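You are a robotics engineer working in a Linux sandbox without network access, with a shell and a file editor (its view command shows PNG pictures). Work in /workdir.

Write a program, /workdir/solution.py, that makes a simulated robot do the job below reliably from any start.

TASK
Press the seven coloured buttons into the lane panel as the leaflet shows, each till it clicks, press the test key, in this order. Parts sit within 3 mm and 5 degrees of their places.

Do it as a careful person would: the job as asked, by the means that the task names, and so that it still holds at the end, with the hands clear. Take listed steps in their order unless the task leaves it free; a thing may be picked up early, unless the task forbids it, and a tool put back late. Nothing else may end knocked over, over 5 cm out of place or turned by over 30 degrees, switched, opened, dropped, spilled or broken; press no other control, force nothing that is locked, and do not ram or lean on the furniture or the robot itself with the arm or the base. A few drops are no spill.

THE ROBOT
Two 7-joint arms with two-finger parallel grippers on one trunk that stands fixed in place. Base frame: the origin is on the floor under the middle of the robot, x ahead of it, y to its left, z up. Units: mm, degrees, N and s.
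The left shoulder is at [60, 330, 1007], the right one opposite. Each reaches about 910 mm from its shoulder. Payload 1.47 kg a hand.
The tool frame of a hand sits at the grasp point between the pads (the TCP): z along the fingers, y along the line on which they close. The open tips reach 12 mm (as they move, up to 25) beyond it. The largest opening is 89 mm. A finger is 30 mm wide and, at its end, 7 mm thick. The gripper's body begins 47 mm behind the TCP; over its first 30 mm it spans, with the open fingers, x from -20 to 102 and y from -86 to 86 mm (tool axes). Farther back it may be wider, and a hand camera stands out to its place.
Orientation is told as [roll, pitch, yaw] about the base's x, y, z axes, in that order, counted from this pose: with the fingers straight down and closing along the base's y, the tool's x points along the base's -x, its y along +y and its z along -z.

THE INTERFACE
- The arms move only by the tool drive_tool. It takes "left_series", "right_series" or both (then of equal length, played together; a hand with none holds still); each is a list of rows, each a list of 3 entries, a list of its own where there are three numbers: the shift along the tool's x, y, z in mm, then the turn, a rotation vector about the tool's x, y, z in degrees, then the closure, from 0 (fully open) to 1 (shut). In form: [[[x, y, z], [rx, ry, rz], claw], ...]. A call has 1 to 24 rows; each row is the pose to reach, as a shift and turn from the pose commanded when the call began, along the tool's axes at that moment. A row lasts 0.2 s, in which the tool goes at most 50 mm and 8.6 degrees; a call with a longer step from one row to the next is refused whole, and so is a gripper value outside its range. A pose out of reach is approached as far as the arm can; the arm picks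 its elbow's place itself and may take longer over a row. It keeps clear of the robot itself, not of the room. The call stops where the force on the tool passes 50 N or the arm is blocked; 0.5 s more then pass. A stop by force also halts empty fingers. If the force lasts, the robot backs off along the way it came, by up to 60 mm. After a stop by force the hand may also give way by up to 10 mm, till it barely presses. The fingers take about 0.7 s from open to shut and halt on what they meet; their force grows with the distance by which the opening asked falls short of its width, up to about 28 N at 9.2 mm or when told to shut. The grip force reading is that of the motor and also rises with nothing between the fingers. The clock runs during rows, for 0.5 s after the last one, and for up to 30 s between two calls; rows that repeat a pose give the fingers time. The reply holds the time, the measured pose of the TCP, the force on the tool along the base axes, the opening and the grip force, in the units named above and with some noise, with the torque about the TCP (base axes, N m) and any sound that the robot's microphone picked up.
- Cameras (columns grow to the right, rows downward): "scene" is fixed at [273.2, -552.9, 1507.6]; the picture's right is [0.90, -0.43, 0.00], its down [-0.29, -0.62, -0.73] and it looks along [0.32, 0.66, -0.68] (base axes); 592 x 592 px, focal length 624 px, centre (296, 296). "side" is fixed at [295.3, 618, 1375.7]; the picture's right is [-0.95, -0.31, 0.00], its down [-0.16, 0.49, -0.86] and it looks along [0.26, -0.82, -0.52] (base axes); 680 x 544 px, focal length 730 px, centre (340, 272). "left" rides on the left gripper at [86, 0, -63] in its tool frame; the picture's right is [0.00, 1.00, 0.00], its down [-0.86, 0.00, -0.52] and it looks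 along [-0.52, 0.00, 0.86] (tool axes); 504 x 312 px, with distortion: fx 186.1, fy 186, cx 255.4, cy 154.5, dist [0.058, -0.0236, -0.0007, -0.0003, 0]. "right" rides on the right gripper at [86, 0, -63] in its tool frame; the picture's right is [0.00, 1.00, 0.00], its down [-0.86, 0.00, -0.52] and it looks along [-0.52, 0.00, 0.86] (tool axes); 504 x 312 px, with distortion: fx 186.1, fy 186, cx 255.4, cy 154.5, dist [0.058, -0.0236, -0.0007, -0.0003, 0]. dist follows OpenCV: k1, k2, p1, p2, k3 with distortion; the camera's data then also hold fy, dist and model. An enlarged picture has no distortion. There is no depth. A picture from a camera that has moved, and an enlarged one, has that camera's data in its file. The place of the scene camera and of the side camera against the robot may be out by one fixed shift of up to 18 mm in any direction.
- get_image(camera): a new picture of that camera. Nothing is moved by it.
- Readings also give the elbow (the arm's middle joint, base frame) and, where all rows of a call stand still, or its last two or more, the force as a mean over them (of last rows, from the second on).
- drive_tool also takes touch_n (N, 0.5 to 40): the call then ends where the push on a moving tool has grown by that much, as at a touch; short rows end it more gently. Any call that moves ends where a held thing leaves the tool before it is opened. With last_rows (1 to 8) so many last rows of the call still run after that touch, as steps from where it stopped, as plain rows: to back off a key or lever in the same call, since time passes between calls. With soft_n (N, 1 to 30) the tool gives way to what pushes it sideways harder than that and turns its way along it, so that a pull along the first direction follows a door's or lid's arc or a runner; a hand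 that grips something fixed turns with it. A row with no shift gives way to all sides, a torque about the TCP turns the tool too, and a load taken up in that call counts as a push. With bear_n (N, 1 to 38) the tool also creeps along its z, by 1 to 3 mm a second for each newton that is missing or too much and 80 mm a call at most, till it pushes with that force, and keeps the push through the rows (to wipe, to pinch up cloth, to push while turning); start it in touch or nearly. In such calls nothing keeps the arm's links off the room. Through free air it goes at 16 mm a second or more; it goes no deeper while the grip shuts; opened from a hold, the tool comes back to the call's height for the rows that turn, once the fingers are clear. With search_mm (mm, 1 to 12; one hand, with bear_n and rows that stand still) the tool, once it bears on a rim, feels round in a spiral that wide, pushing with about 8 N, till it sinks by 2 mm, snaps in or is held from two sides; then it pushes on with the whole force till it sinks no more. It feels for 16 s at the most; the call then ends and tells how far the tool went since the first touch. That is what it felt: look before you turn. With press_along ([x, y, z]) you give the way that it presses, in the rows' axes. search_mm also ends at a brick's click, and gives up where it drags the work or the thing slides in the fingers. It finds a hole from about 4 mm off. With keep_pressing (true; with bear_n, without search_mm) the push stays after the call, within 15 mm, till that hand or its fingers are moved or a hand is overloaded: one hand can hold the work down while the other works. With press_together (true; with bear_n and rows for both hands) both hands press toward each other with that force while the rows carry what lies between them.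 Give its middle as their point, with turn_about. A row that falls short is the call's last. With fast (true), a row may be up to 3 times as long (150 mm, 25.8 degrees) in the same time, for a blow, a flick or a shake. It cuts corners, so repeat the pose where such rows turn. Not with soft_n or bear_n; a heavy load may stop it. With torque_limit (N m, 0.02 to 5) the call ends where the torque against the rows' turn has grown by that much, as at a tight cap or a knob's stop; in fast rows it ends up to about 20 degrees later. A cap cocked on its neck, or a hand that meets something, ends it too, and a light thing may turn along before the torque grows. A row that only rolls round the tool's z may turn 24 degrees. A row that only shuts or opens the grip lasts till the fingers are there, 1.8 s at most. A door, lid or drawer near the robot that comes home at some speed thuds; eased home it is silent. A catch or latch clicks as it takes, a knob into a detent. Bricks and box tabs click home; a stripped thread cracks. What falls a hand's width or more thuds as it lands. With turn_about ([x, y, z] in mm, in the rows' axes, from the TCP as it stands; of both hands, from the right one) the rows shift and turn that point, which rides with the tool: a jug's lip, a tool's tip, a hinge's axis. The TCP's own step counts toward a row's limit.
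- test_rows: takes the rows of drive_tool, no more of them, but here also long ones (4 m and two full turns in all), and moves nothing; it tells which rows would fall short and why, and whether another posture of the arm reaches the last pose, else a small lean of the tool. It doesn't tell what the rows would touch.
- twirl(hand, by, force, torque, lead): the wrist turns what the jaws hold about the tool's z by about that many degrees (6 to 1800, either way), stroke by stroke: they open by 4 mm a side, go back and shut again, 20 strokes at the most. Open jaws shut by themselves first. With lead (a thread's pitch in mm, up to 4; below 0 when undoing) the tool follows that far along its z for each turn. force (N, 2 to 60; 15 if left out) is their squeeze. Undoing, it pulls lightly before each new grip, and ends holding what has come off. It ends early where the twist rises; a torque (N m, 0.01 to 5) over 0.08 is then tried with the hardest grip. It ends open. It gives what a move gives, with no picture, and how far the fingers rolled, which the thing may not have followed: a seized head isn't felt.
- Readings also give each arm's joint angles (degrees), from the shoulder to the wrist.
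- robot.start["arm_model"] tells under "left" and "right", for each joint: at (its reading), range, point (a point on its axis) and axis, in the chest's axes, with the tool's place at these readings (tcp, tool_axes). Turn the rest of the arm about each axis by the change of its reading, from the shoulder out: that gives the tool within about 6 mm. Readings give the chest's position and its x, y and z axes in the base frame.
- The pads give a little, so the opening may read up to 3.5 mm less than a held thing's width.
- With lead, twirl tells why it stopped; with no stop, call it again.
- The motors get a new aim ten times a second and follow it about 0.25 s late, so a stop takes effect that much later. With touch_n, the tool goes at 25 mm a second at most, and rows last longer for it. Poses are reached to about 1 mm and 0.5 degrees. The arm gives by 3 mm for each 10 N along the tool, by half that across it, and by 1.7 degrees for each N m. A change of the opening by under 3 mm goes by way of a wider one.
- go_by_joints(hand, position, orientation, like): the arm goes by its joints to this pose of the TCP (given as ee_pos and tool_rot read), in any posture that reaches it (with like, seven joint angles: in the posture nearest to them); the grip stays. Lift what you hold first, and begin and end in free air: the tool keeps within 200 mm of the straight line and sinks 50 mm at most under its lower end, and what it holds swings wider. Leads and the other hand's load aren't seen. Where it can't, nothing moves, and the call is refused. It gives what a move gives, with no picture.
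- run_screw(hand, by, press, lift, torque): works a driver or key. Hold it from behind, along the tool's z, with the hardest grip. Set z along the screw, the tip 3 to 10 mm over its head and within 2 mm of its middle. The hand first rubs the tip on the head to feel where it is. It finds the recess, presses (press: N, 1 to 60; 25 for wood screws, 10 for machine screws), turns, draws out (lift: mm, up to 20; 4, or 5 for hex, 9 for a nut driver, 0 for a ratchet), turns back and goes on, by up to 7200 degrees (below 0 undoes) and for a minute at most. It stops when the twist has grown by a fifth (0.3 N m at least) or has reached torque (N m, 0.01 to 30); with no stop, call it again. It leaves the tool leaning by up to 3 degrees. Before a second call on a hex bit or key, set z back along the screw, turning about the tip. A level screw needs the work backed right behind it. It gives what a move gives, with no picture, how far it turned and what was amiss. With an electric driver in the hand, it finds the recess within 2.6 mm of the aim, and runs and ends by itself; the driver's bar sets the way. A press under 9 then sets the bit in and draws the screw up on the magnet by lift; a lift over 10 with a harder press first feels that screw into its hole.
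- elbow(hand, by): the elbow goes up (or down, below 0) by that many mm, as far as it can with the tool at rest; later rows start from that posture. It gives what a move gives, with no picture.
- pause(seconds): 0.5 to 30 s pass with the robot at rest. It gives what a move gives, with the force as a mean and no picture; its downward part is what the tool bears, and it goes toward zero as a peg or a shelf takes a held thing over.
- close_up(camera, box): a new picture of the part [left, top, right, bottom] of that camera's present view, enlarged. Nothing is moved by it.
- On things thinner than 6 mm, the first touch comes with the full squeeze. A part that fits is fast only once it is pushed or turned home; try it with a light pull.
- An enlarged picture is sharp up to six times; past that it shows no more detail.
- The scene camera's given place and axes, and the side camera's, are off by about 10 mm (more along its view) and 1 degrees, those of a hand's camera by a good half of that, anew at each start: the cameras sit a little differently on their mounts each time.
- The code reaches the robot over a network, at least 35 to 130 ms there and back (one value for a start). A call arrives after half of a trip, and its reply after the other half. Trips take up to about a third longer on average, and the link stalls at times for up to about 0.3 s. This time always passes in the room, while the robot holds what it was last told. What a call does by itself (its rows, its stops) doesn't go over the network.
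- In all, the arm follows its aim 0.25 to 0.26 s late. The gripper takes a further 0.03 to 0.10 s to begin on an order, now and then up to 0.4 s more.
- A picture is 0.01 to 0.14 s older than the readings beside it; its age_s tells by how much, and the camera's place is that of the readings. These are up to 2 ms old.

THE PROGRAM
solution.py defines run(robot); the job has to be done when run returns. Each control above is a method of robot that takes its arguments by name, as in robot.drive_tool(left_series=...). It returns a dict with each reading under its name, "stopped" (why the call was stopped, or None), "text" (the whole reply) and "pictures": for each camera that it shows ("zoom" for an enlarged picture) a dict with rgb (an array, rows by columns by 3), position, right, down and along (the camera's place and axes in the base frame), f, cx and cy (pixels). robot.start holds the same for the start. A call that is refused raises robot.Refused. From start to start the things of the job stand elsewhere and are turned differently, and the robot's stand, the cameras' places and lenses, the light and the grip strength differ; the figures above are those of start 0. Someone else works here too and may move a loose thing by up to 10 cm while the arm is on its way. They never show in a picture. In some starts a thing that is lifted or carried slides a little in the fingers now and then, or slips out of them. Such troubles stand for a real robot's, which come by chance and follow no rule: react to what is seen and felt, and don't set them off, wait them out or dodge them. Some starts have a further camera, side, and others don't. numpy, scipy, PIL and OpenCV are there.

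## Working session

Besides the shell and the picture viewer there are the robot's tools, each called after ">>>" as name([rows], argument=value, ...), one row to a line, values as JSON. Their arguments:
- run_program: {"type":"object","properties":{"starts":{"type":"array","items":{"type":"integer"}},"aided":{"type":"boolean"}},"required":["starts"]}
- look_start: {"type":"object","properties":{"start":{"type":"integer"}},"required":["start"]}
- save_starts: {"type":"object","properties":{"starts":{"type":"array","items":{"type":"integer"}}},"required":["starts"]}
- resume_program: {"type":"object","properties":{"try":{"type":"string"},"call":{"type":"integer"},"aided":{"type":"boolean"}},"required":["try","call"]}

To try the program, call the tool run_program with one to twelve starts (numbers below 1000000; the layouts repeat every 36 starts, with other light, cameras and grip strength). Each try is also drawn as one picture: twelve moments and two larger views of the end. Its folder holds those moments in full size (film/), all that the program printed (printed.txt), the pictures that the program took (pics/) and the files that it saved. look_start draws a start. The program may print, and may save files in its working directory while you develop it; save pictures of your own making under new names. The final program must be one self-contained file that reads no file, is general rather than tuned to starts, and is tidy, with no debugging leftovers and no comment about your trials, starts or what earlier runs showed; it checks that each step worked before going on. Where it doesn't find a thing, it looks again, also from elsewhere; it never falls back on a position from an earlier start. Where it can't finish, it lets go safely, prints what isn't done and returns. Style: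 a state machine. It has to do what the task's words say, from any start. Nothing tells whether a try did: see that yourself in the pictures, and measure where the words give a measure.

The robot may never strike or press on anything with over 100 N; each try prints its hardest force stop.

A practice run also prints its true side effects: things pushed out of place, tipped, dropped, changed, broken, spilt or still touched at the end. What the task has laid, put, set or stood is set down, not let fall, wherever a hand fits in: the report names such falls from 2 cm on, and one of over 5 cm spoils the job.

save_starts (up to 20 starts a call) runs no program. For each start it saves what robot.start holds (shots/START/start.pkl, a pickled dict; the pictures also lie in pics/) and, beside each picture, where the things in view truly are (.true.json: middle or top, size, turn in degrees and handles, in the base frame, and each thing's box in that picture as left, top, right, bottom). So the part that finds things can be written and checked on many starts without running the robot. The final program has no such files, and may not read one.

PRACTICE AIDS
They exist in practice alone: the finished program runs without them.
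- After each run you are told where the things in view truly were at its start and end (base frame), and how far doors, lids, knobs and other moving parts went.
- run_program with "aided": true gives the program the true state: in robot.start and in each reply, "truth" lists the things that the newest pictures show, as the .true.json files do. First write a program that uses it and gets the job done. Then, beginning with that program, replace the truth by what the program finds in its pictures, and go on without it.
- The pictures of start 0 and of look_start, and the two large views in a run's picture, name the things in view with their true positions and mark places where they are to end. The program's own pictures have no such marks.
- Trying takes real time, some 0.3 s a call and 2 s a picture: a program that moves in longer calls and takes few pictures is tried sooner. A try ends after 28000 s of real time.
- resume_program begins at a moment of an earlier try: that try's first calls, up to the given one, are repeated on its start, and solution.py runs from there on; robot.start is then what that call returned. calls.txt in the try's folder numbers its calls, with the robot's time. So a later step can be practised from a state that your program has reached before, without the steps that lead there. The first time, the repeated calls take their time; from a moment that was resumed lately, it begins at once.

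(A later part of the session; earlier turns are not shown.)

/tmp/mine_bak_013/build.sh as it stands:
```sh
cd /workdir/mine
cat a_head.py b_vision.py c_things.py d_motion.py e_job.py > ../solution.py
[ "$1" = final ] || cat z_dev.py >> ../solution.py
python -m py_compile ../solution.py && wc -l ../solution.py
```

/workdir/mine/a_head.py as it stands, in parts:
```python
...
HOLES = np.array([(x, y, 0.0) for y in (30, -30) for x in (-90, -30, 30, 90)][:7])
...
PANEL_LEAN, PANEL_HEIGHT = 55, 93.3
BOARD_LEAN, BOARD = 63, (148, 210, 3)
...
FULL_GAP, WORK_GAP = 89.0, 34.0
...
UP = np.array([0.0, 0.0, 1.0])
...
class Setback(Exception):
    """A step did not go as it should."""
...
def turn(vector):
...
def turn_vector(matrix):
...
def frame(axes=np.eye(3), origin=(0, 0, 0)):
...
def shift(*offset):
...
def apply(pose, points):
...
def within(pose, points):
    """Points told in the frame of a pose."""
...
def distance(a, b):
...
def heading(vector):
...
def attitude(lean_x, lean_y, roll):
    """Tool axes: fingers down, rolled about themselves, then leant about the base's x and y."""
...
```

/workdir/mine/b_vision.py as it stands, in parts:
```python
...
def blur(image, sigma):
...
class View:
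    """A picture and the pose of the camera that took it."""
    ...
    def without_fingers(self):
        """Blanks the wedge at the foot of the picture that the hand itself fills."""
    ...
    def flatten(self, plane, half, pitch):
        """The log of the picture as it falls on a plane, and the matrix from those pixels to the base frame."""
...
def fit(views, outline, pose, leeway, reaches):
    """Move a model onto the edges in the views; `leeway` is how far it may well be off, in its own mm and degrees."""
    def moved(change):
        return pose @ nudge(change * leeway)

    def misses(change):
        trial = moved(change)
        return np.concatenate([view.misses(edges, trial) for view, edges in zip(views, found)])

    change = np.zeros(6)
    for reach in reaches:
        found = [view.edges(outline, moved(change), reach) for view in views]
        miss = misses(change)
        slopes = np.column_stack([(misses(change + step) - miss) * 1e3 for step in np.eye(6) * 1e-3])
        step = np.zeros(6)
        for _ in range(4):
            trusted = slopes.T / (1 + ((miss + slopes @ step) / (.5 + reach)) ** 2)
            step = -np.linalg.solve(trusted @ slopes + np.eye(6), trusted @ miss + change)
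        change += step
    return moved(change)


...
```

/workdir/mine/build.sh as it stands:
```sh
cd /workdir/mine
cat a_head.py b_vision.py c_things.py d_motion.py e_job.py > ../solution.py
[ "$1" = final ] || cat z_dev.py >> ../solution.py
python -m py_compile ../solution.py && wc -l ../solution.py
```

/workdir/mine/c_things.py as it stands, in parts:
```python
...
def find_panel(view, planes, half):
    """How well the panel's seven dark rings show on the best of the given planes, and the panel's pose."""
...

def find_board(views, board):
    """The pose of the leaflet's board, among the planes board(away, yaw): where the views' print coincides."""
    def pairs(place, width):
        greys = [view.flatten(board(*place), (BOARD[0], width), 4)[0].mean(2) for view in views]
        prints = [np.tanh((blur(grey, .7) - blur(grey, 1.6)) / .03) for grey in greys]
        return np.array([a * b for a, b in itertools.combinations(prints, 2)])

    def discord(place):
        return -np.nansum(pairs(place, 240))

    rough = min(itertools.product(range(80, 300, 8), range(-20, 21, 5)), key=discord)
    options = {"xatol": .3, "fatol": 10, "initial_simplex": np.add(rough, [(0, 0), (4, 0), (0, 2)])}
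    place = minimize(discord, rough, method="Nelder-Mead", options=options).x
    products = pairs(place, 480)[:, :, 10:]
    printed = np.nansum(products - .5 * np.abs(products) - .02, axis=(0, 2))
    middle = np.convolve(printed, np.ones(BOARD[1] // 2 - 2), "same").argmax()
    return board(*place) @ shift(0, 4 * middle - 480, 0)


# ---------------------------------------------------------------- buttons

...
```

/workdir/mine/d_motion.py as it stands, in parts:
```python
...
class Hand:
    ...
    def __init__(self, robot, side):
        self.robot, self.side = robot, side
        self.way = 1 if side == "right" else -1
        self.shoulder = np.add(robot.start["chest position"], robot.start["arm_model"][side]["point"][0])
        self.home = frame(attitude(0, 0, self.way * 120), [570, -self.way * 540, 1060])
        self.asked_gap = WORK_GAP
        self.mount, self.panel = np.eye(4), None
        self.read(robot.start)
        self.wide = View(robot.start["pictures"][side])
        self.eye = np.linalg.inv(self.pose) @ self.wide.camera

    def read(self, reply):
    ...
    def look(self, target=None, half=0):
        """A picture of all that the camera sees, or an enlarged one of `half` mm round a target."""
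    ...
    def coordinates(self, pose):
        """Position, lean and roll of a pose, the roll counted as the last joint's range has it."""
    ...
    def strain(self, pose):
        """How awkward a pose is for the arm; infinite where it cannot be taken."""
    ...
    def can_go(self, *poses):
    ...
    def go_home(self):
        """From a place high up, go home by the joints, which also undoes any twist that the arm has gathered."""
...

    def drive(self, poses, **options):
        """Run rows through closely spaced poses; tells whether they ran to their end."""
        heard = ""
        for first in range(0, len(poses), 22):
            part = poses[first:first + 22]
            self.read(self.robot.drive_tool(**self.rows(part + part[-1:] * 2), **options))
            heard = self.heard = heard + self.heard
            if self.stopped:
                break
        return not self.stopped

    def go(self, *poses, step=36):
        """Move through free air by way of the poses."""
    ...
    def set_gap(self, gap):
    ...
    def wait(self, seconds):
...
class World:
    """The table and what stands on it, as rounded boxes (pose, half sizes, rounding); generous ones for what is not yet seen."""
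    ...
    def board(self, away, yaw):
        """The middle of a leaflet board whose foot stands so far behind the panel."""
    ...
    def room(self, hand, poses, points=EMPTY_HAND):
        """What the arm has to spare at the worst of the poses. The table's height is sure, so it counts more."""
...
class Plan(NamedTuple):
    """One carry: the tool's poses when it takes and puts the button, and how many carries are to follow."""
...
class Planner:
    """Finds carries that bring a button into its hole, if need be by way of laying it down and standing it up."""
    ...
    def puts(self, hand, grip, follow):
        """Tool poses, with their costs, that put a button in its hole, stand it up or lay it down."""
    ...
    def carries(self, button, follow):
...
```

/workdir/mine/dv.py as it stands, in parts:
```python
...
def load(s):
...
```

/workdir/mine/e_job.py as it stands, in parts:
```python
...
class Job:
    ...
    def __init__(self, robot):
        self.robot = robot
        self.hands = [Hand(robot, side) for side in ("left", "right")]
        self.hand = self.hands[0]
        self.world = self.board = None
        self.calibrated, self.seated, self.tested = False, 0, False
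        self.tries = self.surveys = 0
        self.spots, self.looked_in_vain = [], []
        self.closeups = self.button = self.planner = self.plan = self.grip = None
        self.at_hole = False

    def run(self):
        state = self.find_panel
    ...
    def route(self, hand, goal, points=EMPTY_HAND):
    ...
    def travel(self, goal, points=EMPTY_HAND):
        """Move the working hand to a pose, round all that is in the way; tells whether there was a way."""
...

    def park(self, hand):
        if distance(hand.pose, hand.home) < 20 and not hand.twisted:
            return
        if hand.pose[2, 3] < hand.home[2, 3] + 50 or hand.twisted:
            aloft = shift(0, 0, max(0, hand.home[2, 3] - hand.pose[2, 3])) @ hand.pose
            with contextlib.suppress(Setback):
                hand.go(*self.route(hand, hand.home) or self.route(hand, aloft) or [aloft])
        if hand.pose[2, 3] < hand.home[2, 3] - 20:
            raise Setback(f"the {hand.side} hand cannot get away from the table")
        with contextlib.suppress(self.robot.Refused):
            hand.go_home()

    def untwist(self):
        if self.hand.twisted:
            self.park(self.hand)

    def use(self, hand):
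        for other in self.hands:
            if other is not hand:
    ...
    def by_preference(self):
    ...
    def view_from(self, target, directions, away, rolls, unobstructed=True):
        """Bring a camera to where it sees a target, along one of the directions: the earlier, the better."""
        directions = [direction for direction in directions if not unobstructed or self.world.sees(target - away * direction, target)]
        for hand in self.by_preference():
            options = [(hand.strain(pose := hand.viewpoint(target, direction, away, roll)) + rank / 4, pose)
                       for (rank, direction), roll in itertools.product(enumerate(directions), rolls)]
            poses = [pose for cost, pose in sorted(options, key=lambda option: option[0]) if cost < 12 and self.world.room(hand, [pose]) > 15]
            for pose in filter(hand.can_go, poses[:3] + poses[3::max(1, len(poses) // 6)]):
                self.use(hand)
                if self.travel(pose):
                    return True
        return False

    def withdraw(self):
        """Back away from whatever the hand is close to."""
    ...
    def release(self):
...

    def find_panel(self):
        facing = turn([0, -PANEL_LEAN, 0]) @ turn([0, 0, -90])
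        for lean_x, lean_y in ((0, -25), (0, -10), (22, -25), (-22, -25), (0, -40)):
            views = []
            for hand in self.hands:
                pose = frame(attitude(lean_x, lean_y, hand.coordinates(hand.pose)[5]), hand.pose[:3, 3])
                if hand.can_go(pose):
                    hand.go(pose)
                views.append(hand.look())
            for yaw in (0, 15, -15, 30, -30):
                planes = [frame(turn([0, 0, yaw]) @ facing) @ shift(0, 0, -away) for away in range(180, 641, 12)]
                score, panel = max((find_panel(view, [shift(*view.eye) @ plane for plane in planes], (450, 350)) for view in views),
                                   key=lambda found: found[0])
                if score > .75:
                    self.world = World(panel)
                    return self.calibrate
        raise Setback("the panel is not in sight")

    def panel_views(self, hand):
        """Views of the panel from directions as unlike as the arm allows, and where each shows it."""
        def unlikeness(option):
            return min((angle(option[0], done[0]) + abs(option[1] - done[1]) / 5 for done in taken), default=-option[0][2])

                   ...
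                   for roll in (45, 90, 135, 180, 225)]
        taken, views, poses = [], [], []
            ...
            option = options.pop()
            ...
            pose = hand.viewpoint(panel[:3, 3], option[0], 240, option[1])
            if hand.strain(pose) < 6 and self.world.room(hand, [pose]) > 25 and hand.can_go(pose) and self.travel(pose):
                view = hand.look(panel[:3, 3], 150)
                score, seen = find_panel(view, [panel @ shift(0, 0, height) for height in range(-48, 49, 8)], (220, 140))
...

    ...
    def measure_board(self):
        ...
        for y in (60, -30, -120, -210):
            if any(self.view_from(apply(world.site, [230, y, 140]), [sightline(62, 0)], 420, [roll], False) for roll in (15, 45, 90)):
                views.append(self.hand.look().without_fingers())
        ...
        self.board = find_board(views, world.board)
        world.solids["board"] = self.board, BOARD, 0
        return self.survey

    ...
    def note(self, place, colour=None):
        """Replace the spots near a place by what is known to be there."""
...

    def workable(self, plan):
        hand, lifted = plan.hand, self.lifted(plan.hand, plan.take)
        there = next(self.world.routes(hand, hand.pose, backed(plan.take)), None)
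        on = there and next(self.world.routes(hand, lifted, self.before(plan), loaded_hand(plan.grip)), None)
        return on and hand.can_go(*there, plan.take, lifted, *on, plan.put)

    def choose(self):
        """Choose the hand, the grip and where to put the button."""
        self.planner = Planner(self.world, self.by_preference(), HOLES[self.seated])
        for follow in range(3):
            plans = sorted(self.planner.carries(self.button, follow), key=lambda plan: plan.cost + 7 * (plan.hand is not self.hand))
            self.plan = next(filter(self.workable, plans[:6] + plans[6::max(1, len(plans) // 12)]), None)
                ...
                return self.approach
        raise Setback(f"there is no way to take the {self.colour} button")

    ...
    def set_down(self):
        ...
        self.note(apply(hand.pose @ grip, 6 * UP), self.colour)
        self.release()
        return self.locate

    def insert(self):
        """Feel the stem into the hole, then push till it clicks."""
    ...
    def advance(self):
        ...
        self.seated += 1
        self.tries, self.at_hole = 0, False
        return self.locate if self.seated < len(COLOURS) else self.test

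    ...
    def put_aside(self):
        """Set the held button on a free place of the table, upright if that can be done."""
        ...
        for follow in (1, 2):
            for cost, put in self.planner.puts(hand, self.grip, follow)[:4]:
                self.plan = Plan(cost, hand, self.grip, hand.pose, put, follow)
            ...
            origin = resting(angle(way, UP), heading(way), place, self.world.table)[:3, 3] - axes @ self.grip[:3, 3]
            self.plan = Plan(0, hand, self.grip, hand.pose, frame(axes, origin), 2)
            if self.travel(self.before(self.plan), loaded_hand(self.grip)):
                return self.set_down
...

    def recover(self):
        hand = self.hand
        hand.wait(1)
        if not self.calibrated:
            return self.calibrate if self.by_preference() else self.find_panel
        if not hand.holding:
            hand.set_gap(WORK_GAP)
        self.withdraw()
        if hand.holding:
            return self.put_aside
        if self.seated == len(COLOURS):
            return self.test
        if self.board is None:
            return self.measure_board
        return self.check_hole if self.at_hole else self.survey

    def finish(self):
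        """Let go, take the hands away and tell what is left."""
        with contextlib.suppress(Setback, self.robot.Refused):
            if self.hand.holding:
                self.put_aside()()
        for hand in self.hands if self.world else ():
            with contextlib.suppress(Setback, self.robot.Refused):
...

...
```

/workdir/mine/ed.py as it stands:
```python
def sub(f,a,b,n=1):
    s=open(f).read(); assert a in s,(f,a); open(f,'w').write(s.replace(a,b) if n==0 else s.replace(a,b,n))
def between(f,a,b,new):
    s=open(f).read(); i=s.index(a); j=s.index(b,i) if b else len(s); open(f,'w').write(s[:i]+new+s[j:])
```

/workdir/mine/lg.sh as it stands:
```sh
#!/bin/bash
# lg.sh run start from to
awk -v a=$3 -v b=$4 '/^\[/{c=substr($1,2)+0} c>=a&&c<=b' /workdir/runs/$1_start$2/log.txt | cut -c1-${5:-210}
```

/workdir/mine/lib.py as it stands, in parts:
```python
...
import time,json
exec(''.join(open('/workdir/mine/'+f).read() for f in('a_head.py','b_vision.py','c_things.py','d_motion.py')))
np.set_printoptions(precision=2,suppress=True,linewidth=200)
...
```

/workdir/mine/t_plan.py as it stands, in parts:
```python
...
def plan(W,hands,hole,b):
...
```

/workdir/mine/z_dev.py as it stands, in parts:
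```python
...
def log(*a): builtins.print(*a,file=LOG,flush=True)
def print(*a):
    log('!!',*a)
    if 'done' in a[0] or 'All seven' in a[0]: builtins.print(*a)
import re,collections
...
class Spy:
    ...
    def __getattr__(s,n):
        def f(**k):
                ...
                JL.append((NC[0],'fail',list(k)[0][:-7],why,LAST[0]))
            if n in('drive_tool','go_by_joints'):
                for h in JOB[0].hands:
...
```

View /workdir/mine/m.png

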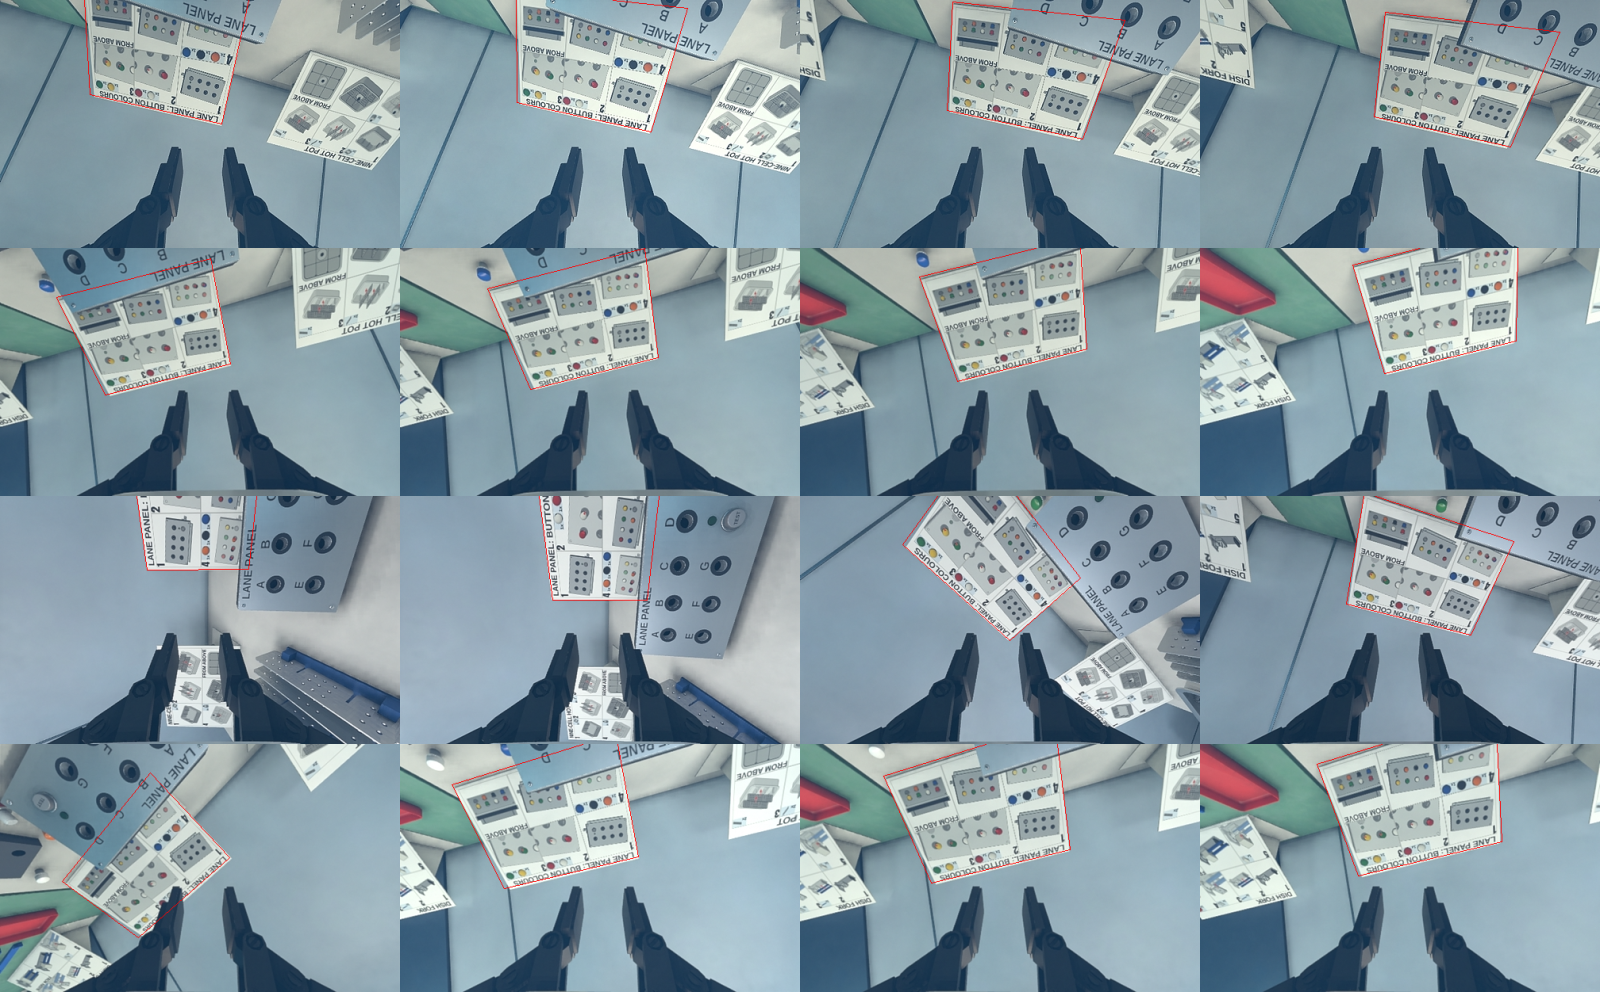

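```bash
cd /workdir/mine; python - <<'E'
from ed import *
between('c_things.py','def find_board(views, board):','# ---------------------------------------------------------------- buttons','''def find_board(views, board):
    """The pose of the leaflet's board: of the planes board(away, yaw), the one where the views' print coincides."""
    def greys(place):
        return [view.flatten(board(*place), (BOARD[0], 420), 4)[0].mean(2) for view in views]

    def discord(place):
        prints = [np.tanh((blur(grey, .7) - blur(grey, 1.6)) / .03)[45:-45] for grey in greys(place)]
        return -np.nansum([a * b for a, b in itertools.combinations(prints, 2)])

    rough = min(itertools.product(range(80, 300, 8), range(-20, 21, 5)), key=discord)
    options = {"xatol": .3, "fatol": 10, "initial_simplex": np.add(rough, [(0, 0), (4, 0), (0, 2)])}
    place = minimize(discord, rough, method="Nelder-Mead", options=options).x
    paper = cv2.dilate(np.dstack(greys(place))[:, 30:], np.ones((1, 9)))
    rises = np.nansum(np.tanh((paper[2:] - paper[:-2]) / .2), axis=(1, 2))
    width = BOARD[1] // 2
    return board(*place) @ shift(0, 4 * (rises[:-width] - rises[width:]).argmax() + 4 + BOARD[1] - 420, 0)


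''')
sub('e_job.py','[230, y, 140]','[230, y, 110]')
E
cat > t_bd.py <<'E'
from lib import *
for f in sorted(glob.glob(f'/workdir/runs/{sys.argv[1]}_*/data.pkl')):
    D=[d for d in load(f) if d['tag']=='measure_board'][:4]
    if not D: continue
    W=World(D[0]['panel']); t=time.time(); b=find_board([View(d['pic'],d['mount']).without_fingers() for d in D],W.board); L=D[-1]['truth']['leaflet']
    T=frame(turn([0,0,L['yaw']+90]),L['centre']); print(f.split('/')[-2],len(D),within(T,b[:3,3]),round(heading(b[:3,1])-180-L['yaw'],1),round(time.time()-t,1))
E
python t_bd.py 014
```

```text
014_start75 4 [-20.35   0.93  -1.2 ] -0.1 4.1
014_start76 4 [-22.49   2.91  -1.24] -0.3 4.4
014_start77 4 [-24.56   3.15  -0.98] -1.7 4.2
014_start79 4 [-20.65  -0.63  -1.46] 0.6 3.8
014_start80 4 [-22.05   0.89  -1.42] 0.2 3.8
014_start86 4 [-22.19   1.2   -0.97] -0.8 4.3
014_start94 4 [-25.56   5.91  -1.19] -2.3 4.4<string>:329: RuntimeWarning: overflow encountered in divide
```

```bash
cd /workdir/mine; python - <<'E'
from ed import *
sub('c_things.py','''    paper = cv2.dilate(np.dstack(greys(place))[:, 30:], np.ones((1, 9)))
    rises = np.nansum(np.tanh((paper[2:] - paper[:-2]) / .2), axis=(1, 2))
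''','''    paper = np.array([grey[:, first:first + 9].max(1) for grey in greys(place) for first in range(30, 66, 3)])
    rises = np.nansum(np.tanh((paper[:, 2:] - paper[:, :-2]) / .2), axis=0)
''')
sub('e_job.py','self.board, BOARD, 0','self.board, BOARD, 3')
between('e_job.py','    def park(self, hand):','    def untwist(self','''    def park(self, hand):
        """Take a hand out of the way: by rows as far as they lead, then by the joints."""
        if distance(hand.pose, hand.home) < 20 and not hand.twisted:
            return
        aloft = shift(0, 0, max(0, hand.home[2, 3] - hand.pose[2, 3])) @ hand.pose
        if hand.pose[2, 3] < hand.home[2, 3] + 30:
            with contextlib.suppress(Setback):
                hand.go(*self.route(hand, hand.home) or self.route(hand, aloft) or [aloft])
        if hand.pose[2, 3] < hand.home[2, 3] - 20:
            hand.lift_elbow()
            with contextlib.suppress(Setback):
                hand.go(aloft)
        if self.world.room(hand, [shift(x, 0, -50) @ hand.pose for x in (0, 50)]) < 10:
            raise Setback(f"the {hand.side} hand cannot get away from the table")
        with contextlib.suppress(self.robot.Refused):
            hand.go_home()

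''')
sub('d_motion.py','''    def drive(self, poses''','''    def lift_elbow(self):
        self.read(self.robot.elbow(hand=self.side, by=300))

    def drive(self, poses''')
between('e_job.py','    def find_panel(self):','            for yaw in (0, 15','''    def find_panel(self):
        facing = turn([0, -PANEL_LEAN, 0]) @ turn([0, 0, -90])
        for lean_x, lean_y in ((0, -25), (0, -10), (22, -25), (-22, -25), (0, -40)):
            views = []
            for hand in self.hands:
                pose = frame(attitude(lean_x, lean_y, hand.coordinates(hand.first)[5]), hand.first[:3, 3])
                if hand.can_go(pose):
                    hand.go(pose)
                views.append(hand.look())
''')
sub('d_motion.py','''        self.wide = View(''','''        self.first = self.pose
        self.wide = View(''')
sub('e_job.py','''            if hand.strain(pose) < 6 and self.world.room(hand, [pose]) > 25 and hand.can_go(pose) and self.travel(pose):
''','''            if hand.strain(pose) < 9 and self.world.room(hand, [pose]) > 25 and hand.can_go(pose) and self.reach(pose):
''')
sub('e_job.py','''    def park(self, hand):''','''    def reach(self, viewpoint):
        """Travel to a viewpoint; an arm that gets stuck on the way starts afresh from home."""
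        try:
            return self.travel(viewpoint)
        except Setback as setback:
            print(setback)
            self.park(self.hand)
            return False

    def park(self, hand):''')
sub('e_job.py','''                if self.travel(pose):
                    return True''','''                if self.reach(pose):
                    return True''')
sub('e_job.py','''        self.at_hole = False

    def run''','''        self.at_hole, self.failed_poses = False, []

    def run''')
sub('e_job.py','''    def choose(self):''','''    def doubt(self, *poses):
        """A cost for poses that are like those of plans which went wrong."""
        return 10 * sum(distance(pose, failed) < 15 and np.linalg.norm(turn_vector(pose[:3, :3].T @ failed[:3, :3])) < 40
                        for pose in poses for failed in self.failed_poses)

    def choose(self):''')
sub('e_job.py','''key=lambda plan: plan.cost + 7 * (plan.hand is not self.hand))''','''
                           key=lambda plan: plan.cost + self.doubt(plan.take, plan.put) + 7 * (plan.hand is not self.hand))''')
sub('e_job.py','''            for cost, put in self.planner.puts(hand, self.grip, follow)[:4]:''','''            puts = self.planner.puts(hand, self.grip, follow)
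            for cost, put in [(cost, put) for cost, put in puts if not self.doubt(put)][:4]:''')
sub('e_job.py','''            self.plan = Plan(0, hand, self.grip, hand.pose, frame(axes, origin), 2)
            if self.travel(''','''            self.plan = Plan(0, hand, self.grip, hand.pose, frame(axes, origin), 2)
            if not self.doubt(self.plan.put) and self.travel(''')
between('e_job.py','    def recover(self):','        if hand.holding:\n            return self.put_aside','''    def recover(self):
        hand = self.hand
        if self.plan:
            self.failed_poses += [self.plan.take, self.plan.put]
        self.plan = None
        hand.wait(1)
        if self.world is None:
            return self.find_panel
        if not hand.holding:
            hand.set_gap(WORK_GAP)
        self.withdraw()
        self.untwist()
        if not self.calibrated:
            for hand in self.hands:
                self.park(hand)
            return self.find_panel
''')
sub('e_job.py','''        self.tries, self.at_hole = 0, False
''','''        self.tries, self.at_hole, self.plan, self.failed_poses = 0, False, None, []
''')
sub('e_job.py','''        with contextlib.suppress(Setback, self.robot.Refused):
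            if self.hand.holding:
                self.put_aside()()
''','''        for _ in range(4):
            with contextlib.suppress(Setback, self.robot.Refused):
                if self.hand.holding and self.recover() == self.put_aside:
                    self.put_aside()()
''')
sub('e_job.py','''        self.release()
        return self.locate
''','''        self.release()
        self.plan = None
        return self.locate
''')
sub('z_dev.py',"def print(*a):\n","def print(*a):\n    a=[str(x) for x in a]\n")
sub('z_dev.py',"if n in('drive_tool','go_by_joints'):","if n in('drive_tool','go_by_joints','elbow'):")
E
sh build.sh; python t_bd.py 014 | head -3; ./lg.sh 014 80 215 345 150 | grep -v "feel\|gap\|err"; ./lg.sh 014 77 0 400 | grep -B3 -A3 "feel 5 True"; ./lg.sh 014 86 0 400 | grep -B3 -A3 "feel 5 True"
```

```text
1420 ../solution.py
014_start75 4 [-20.35   0.93  -1.2 ] -0.1 5.0
014_start76 4 [-22.49   2.91  -1.24] -0.3 5.7
014_start77 4 [-24.56   3.15  -0.98] -1.7 6.3
[217 284s] approach yellow left tries 1
     best_sighting yellow 0.87 [ 712.6 -169.9  757.5] tilt 0 0
[220 304s] grasp yellow left tries 1
[229 318s] carry yellow left tries 1
[231 323s] set_down yellow left tries 1
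     in_fingers 0.89 [-6.3  0.6 25. ] exp [-6.8 -0.  25. ] true [-6.  -0.2 24.4] swivel 0.2
[239 335s] locate yellow left tries 1
     best_sighting yellow 0.9 [458.2 199.9 757.8] tilt 0 0
[243 338s] choose yellow left tries 2
   plan left follow 0 cost -16 take [ 458.2  199.9  786.3    0.     0.  -150. ] put [ 606.4  109.5  874.2   -0.   -55.  -150. ] grip [-0.   0.  28.5]
[244 338s] approach yellow left tries 2
     best_sighting yellow 0.77 [458.7 199.7 757.1] tilt 0 0
[247 346s] grasp yellow left tries 2
[256 360s] carry yellow left tries 2
[258 362s] insert yellow left tries 2
     in_fingers 0.74 [-1.   0.8 27.9] exp [-0.2  0.  29.1] true [-1.3 -0.3 27.7] swivel 0.5
[267 379s] advance yellow left tries 2
[267 379s] locate blue left tries 0
     best_sighting blue 0.87 [741.2 -79.  751.4] tilt 90 -173
[275 395s] choose blue left tries 1
     tests failed {'r the arm would meet the other arm': 11}
   plan left follow 2 cost 2 take [ 724.8  -81.1  770.2    5.3  -41.7 -187.2] put [ 452.8  204.1  770.7  -29.7  -29.7 -135. ] grip [-0.3  0.  25. ]
[287 395s] approach blue left tries 1
     best_sighting blue 0.86 [741.  -78.9 751.7] tilt 90 -173
[290 407s] grasp blue left tries 1
[298 420s] carry blue left tries 1
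[300 425s] set_down blue left tries 1
     in_fingers 0.77 [ 0.3  0.6 25.7] exp [ 0.2 -0.  25.3] true [ 0.4 -0.  24.7] swivel 2.6
[308 438s] locate blue left tries 1
     best_sighting blue 0.87 [467.6 194.4 751.7] tilt 90 134
[312 442s] choose blue left tries 2
   plan left follow 1 cost -12 take [ 453.4  208.9  768.5  -38.6  -37.8 -134.4] put [ 431.5  184.   778.2   31.2   18.  -120. ] grip [-1.7  0.  26.3]
[313 442s] approach blue left tries 2
     best_sighting blue 0.79 [467.6 194.5 751.8] tilt 90 134
[316 448s] grasp blue left tries 2
[325 462s] carry blue left tries 2
[327 466s] set_down blue left tries 2
     in_fingers 0.76 [-1.1  0.8 25.8] exp [-1.9 -0.  26.1] true [-2.2  0.  25.8] swivel 0.4
[335 479s] locate blue left tries 2
     no route left [ 444.4  165.6  810.1   30.8   17.7 -120.1] [ 500.  540. 1060.    0.    0. -120.] rooms 22.5 295.1
     no route left [ 444.4  165.6  810.1   30.8   17.7 -120.1] [ 444.4  165.6 1060.    30.8   17.7 -120.1] rooms 22.5 290.9
     tests failed {'l joint 6 at its end ': 4, 'l joint 5, 6 at its end ': 4}
!! locate: the left hand cannot get away from the table
[344 481s] recover blue left tries 4
[114 146s] carry red right tries 1
[116 151s] insert red right tries 1
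     in_fingers 0.81 [ 1.4  0.1 28.3] exp [ 0.9 -0.  28. ] true [ 0.3  0.5 27.8] swivel 0.2
     feel 5 True rest [ 0.1 -0.7 -5.9] F [-0.8  0.4 -0.5]  ('hole', array([-0.4,  0.3, 15.9]))
     feel 5 False rest [ 1.  -0.6 -0.8] F [ 1.8 -1.5 -2. ]  ('hole', array([ 1. ,  0.3, 10.8]))
     feel 16 False rest [ 1.6 -1.1 -6. ] F [  1.1   4.4 -12.2] snap ('hole', array([ 0.2,  0.5, -0. ]))
[129 174s] advance red right tries 1
--
[144 199s] carry white right tries 1
[146 205s] insert white right tries 1
     in_fingers 0.75 [-1.2 -0.5 29.1] exp [-0.1 -0.  28.6] true [-2.4 -0.9 28.4] swivel 10.8
     feel 5 True rest [ 1.7 -0.4 -6. ] F [ 0.  -0.3  0.2]  ('hole', array([-0.4,  0.3, 16.2]))
     feel 5 False rest [1.7 0.5 0.3] F [ 2.3 -1.7 -1.2]  ('hole', array([ 1.1,  0.9, 10.1]))
     feel 16 False rest [ 3.  -1.  -5.4] F [ 6.6  1.5 -8.9] snap ('hole', array([ 0.1,  0.5, -0.1]))
[160 229s] advance white right tries 1
[252 365s] carry black right tries 1
[254 369s] insert black right tries 1
     in_fingers 0.87 [-0.9  0.5 28.7] exp [-1.1 -0.  28.5] true [-0.1 -0.6 29.2] swivel 0.8
     feel 5 True rest [ 0.3 -0.6 -6. ] F [-0.9  0.1 -1.1]  ('hole', array([-0.9, -0.7, 16. ]))
     feel 5 False rest [ 0.6 -0.7  0. ] F [ 2.5 -1.3 -1. ]  ('hole', array([ 0.7, -0.8, 10. ]))
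     feel 16 False rest [ 1.6 -0.8 -6.2] F [ -0.7   0.5 -13.1] snap ('hole', array([-0. , -0.3,  0.2]))
[268 394s] advance black right tries 1
```

```bash
cd /workdir/mine; python - <<'E'
from ed import *
between('e_job.py','    def workable(self, plan):','        there = next(','''    def workable(self, plan):
        hand, lifted = plan.hand, self.lifted(plan.hand, plan.take)
        self.use(hand)
''')
between('e_job.py','        self.planner = Planner(','        raise Setback(f"there is no way to take','''        def cost(plan):
            return plan.cost + self.doubt(plan.take, plan.put) + 7 * (plan.hand is not looker)

        looker = self.hand
        self.planner = Planner(self.world, self.by_preference(), HOLES[self.seated])
        for follow in range(3):
            plans = sorted(self.planner.carries(self.button, follow), key=cost)
            self.plan = next(filter(self.workable, plans[:6] + plans[6::max(1, len(plans) // 12)]), None)
            if self.plan and self.hand is not looker:
                self.note(apply(self.button, 6 * UP), self.colour)
                return self.locate
            if self.plan:
                return self.approach
''')
sub('e_job.py','''            for pose in filter(hand.can_go, poses[:3] + poses[3::max(1, len(poses) // 6)]):
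                self.use(hand)
                if self.reach(pose):''','''            for pose in poses[:3] + poses[3::max(1, len(poses) // 6)]:
                self.use(hand)
                if hand.can_go(pose) and self.reach(pose):''')
E
sh build.sh
```

```text
1423 ../solution.py
```

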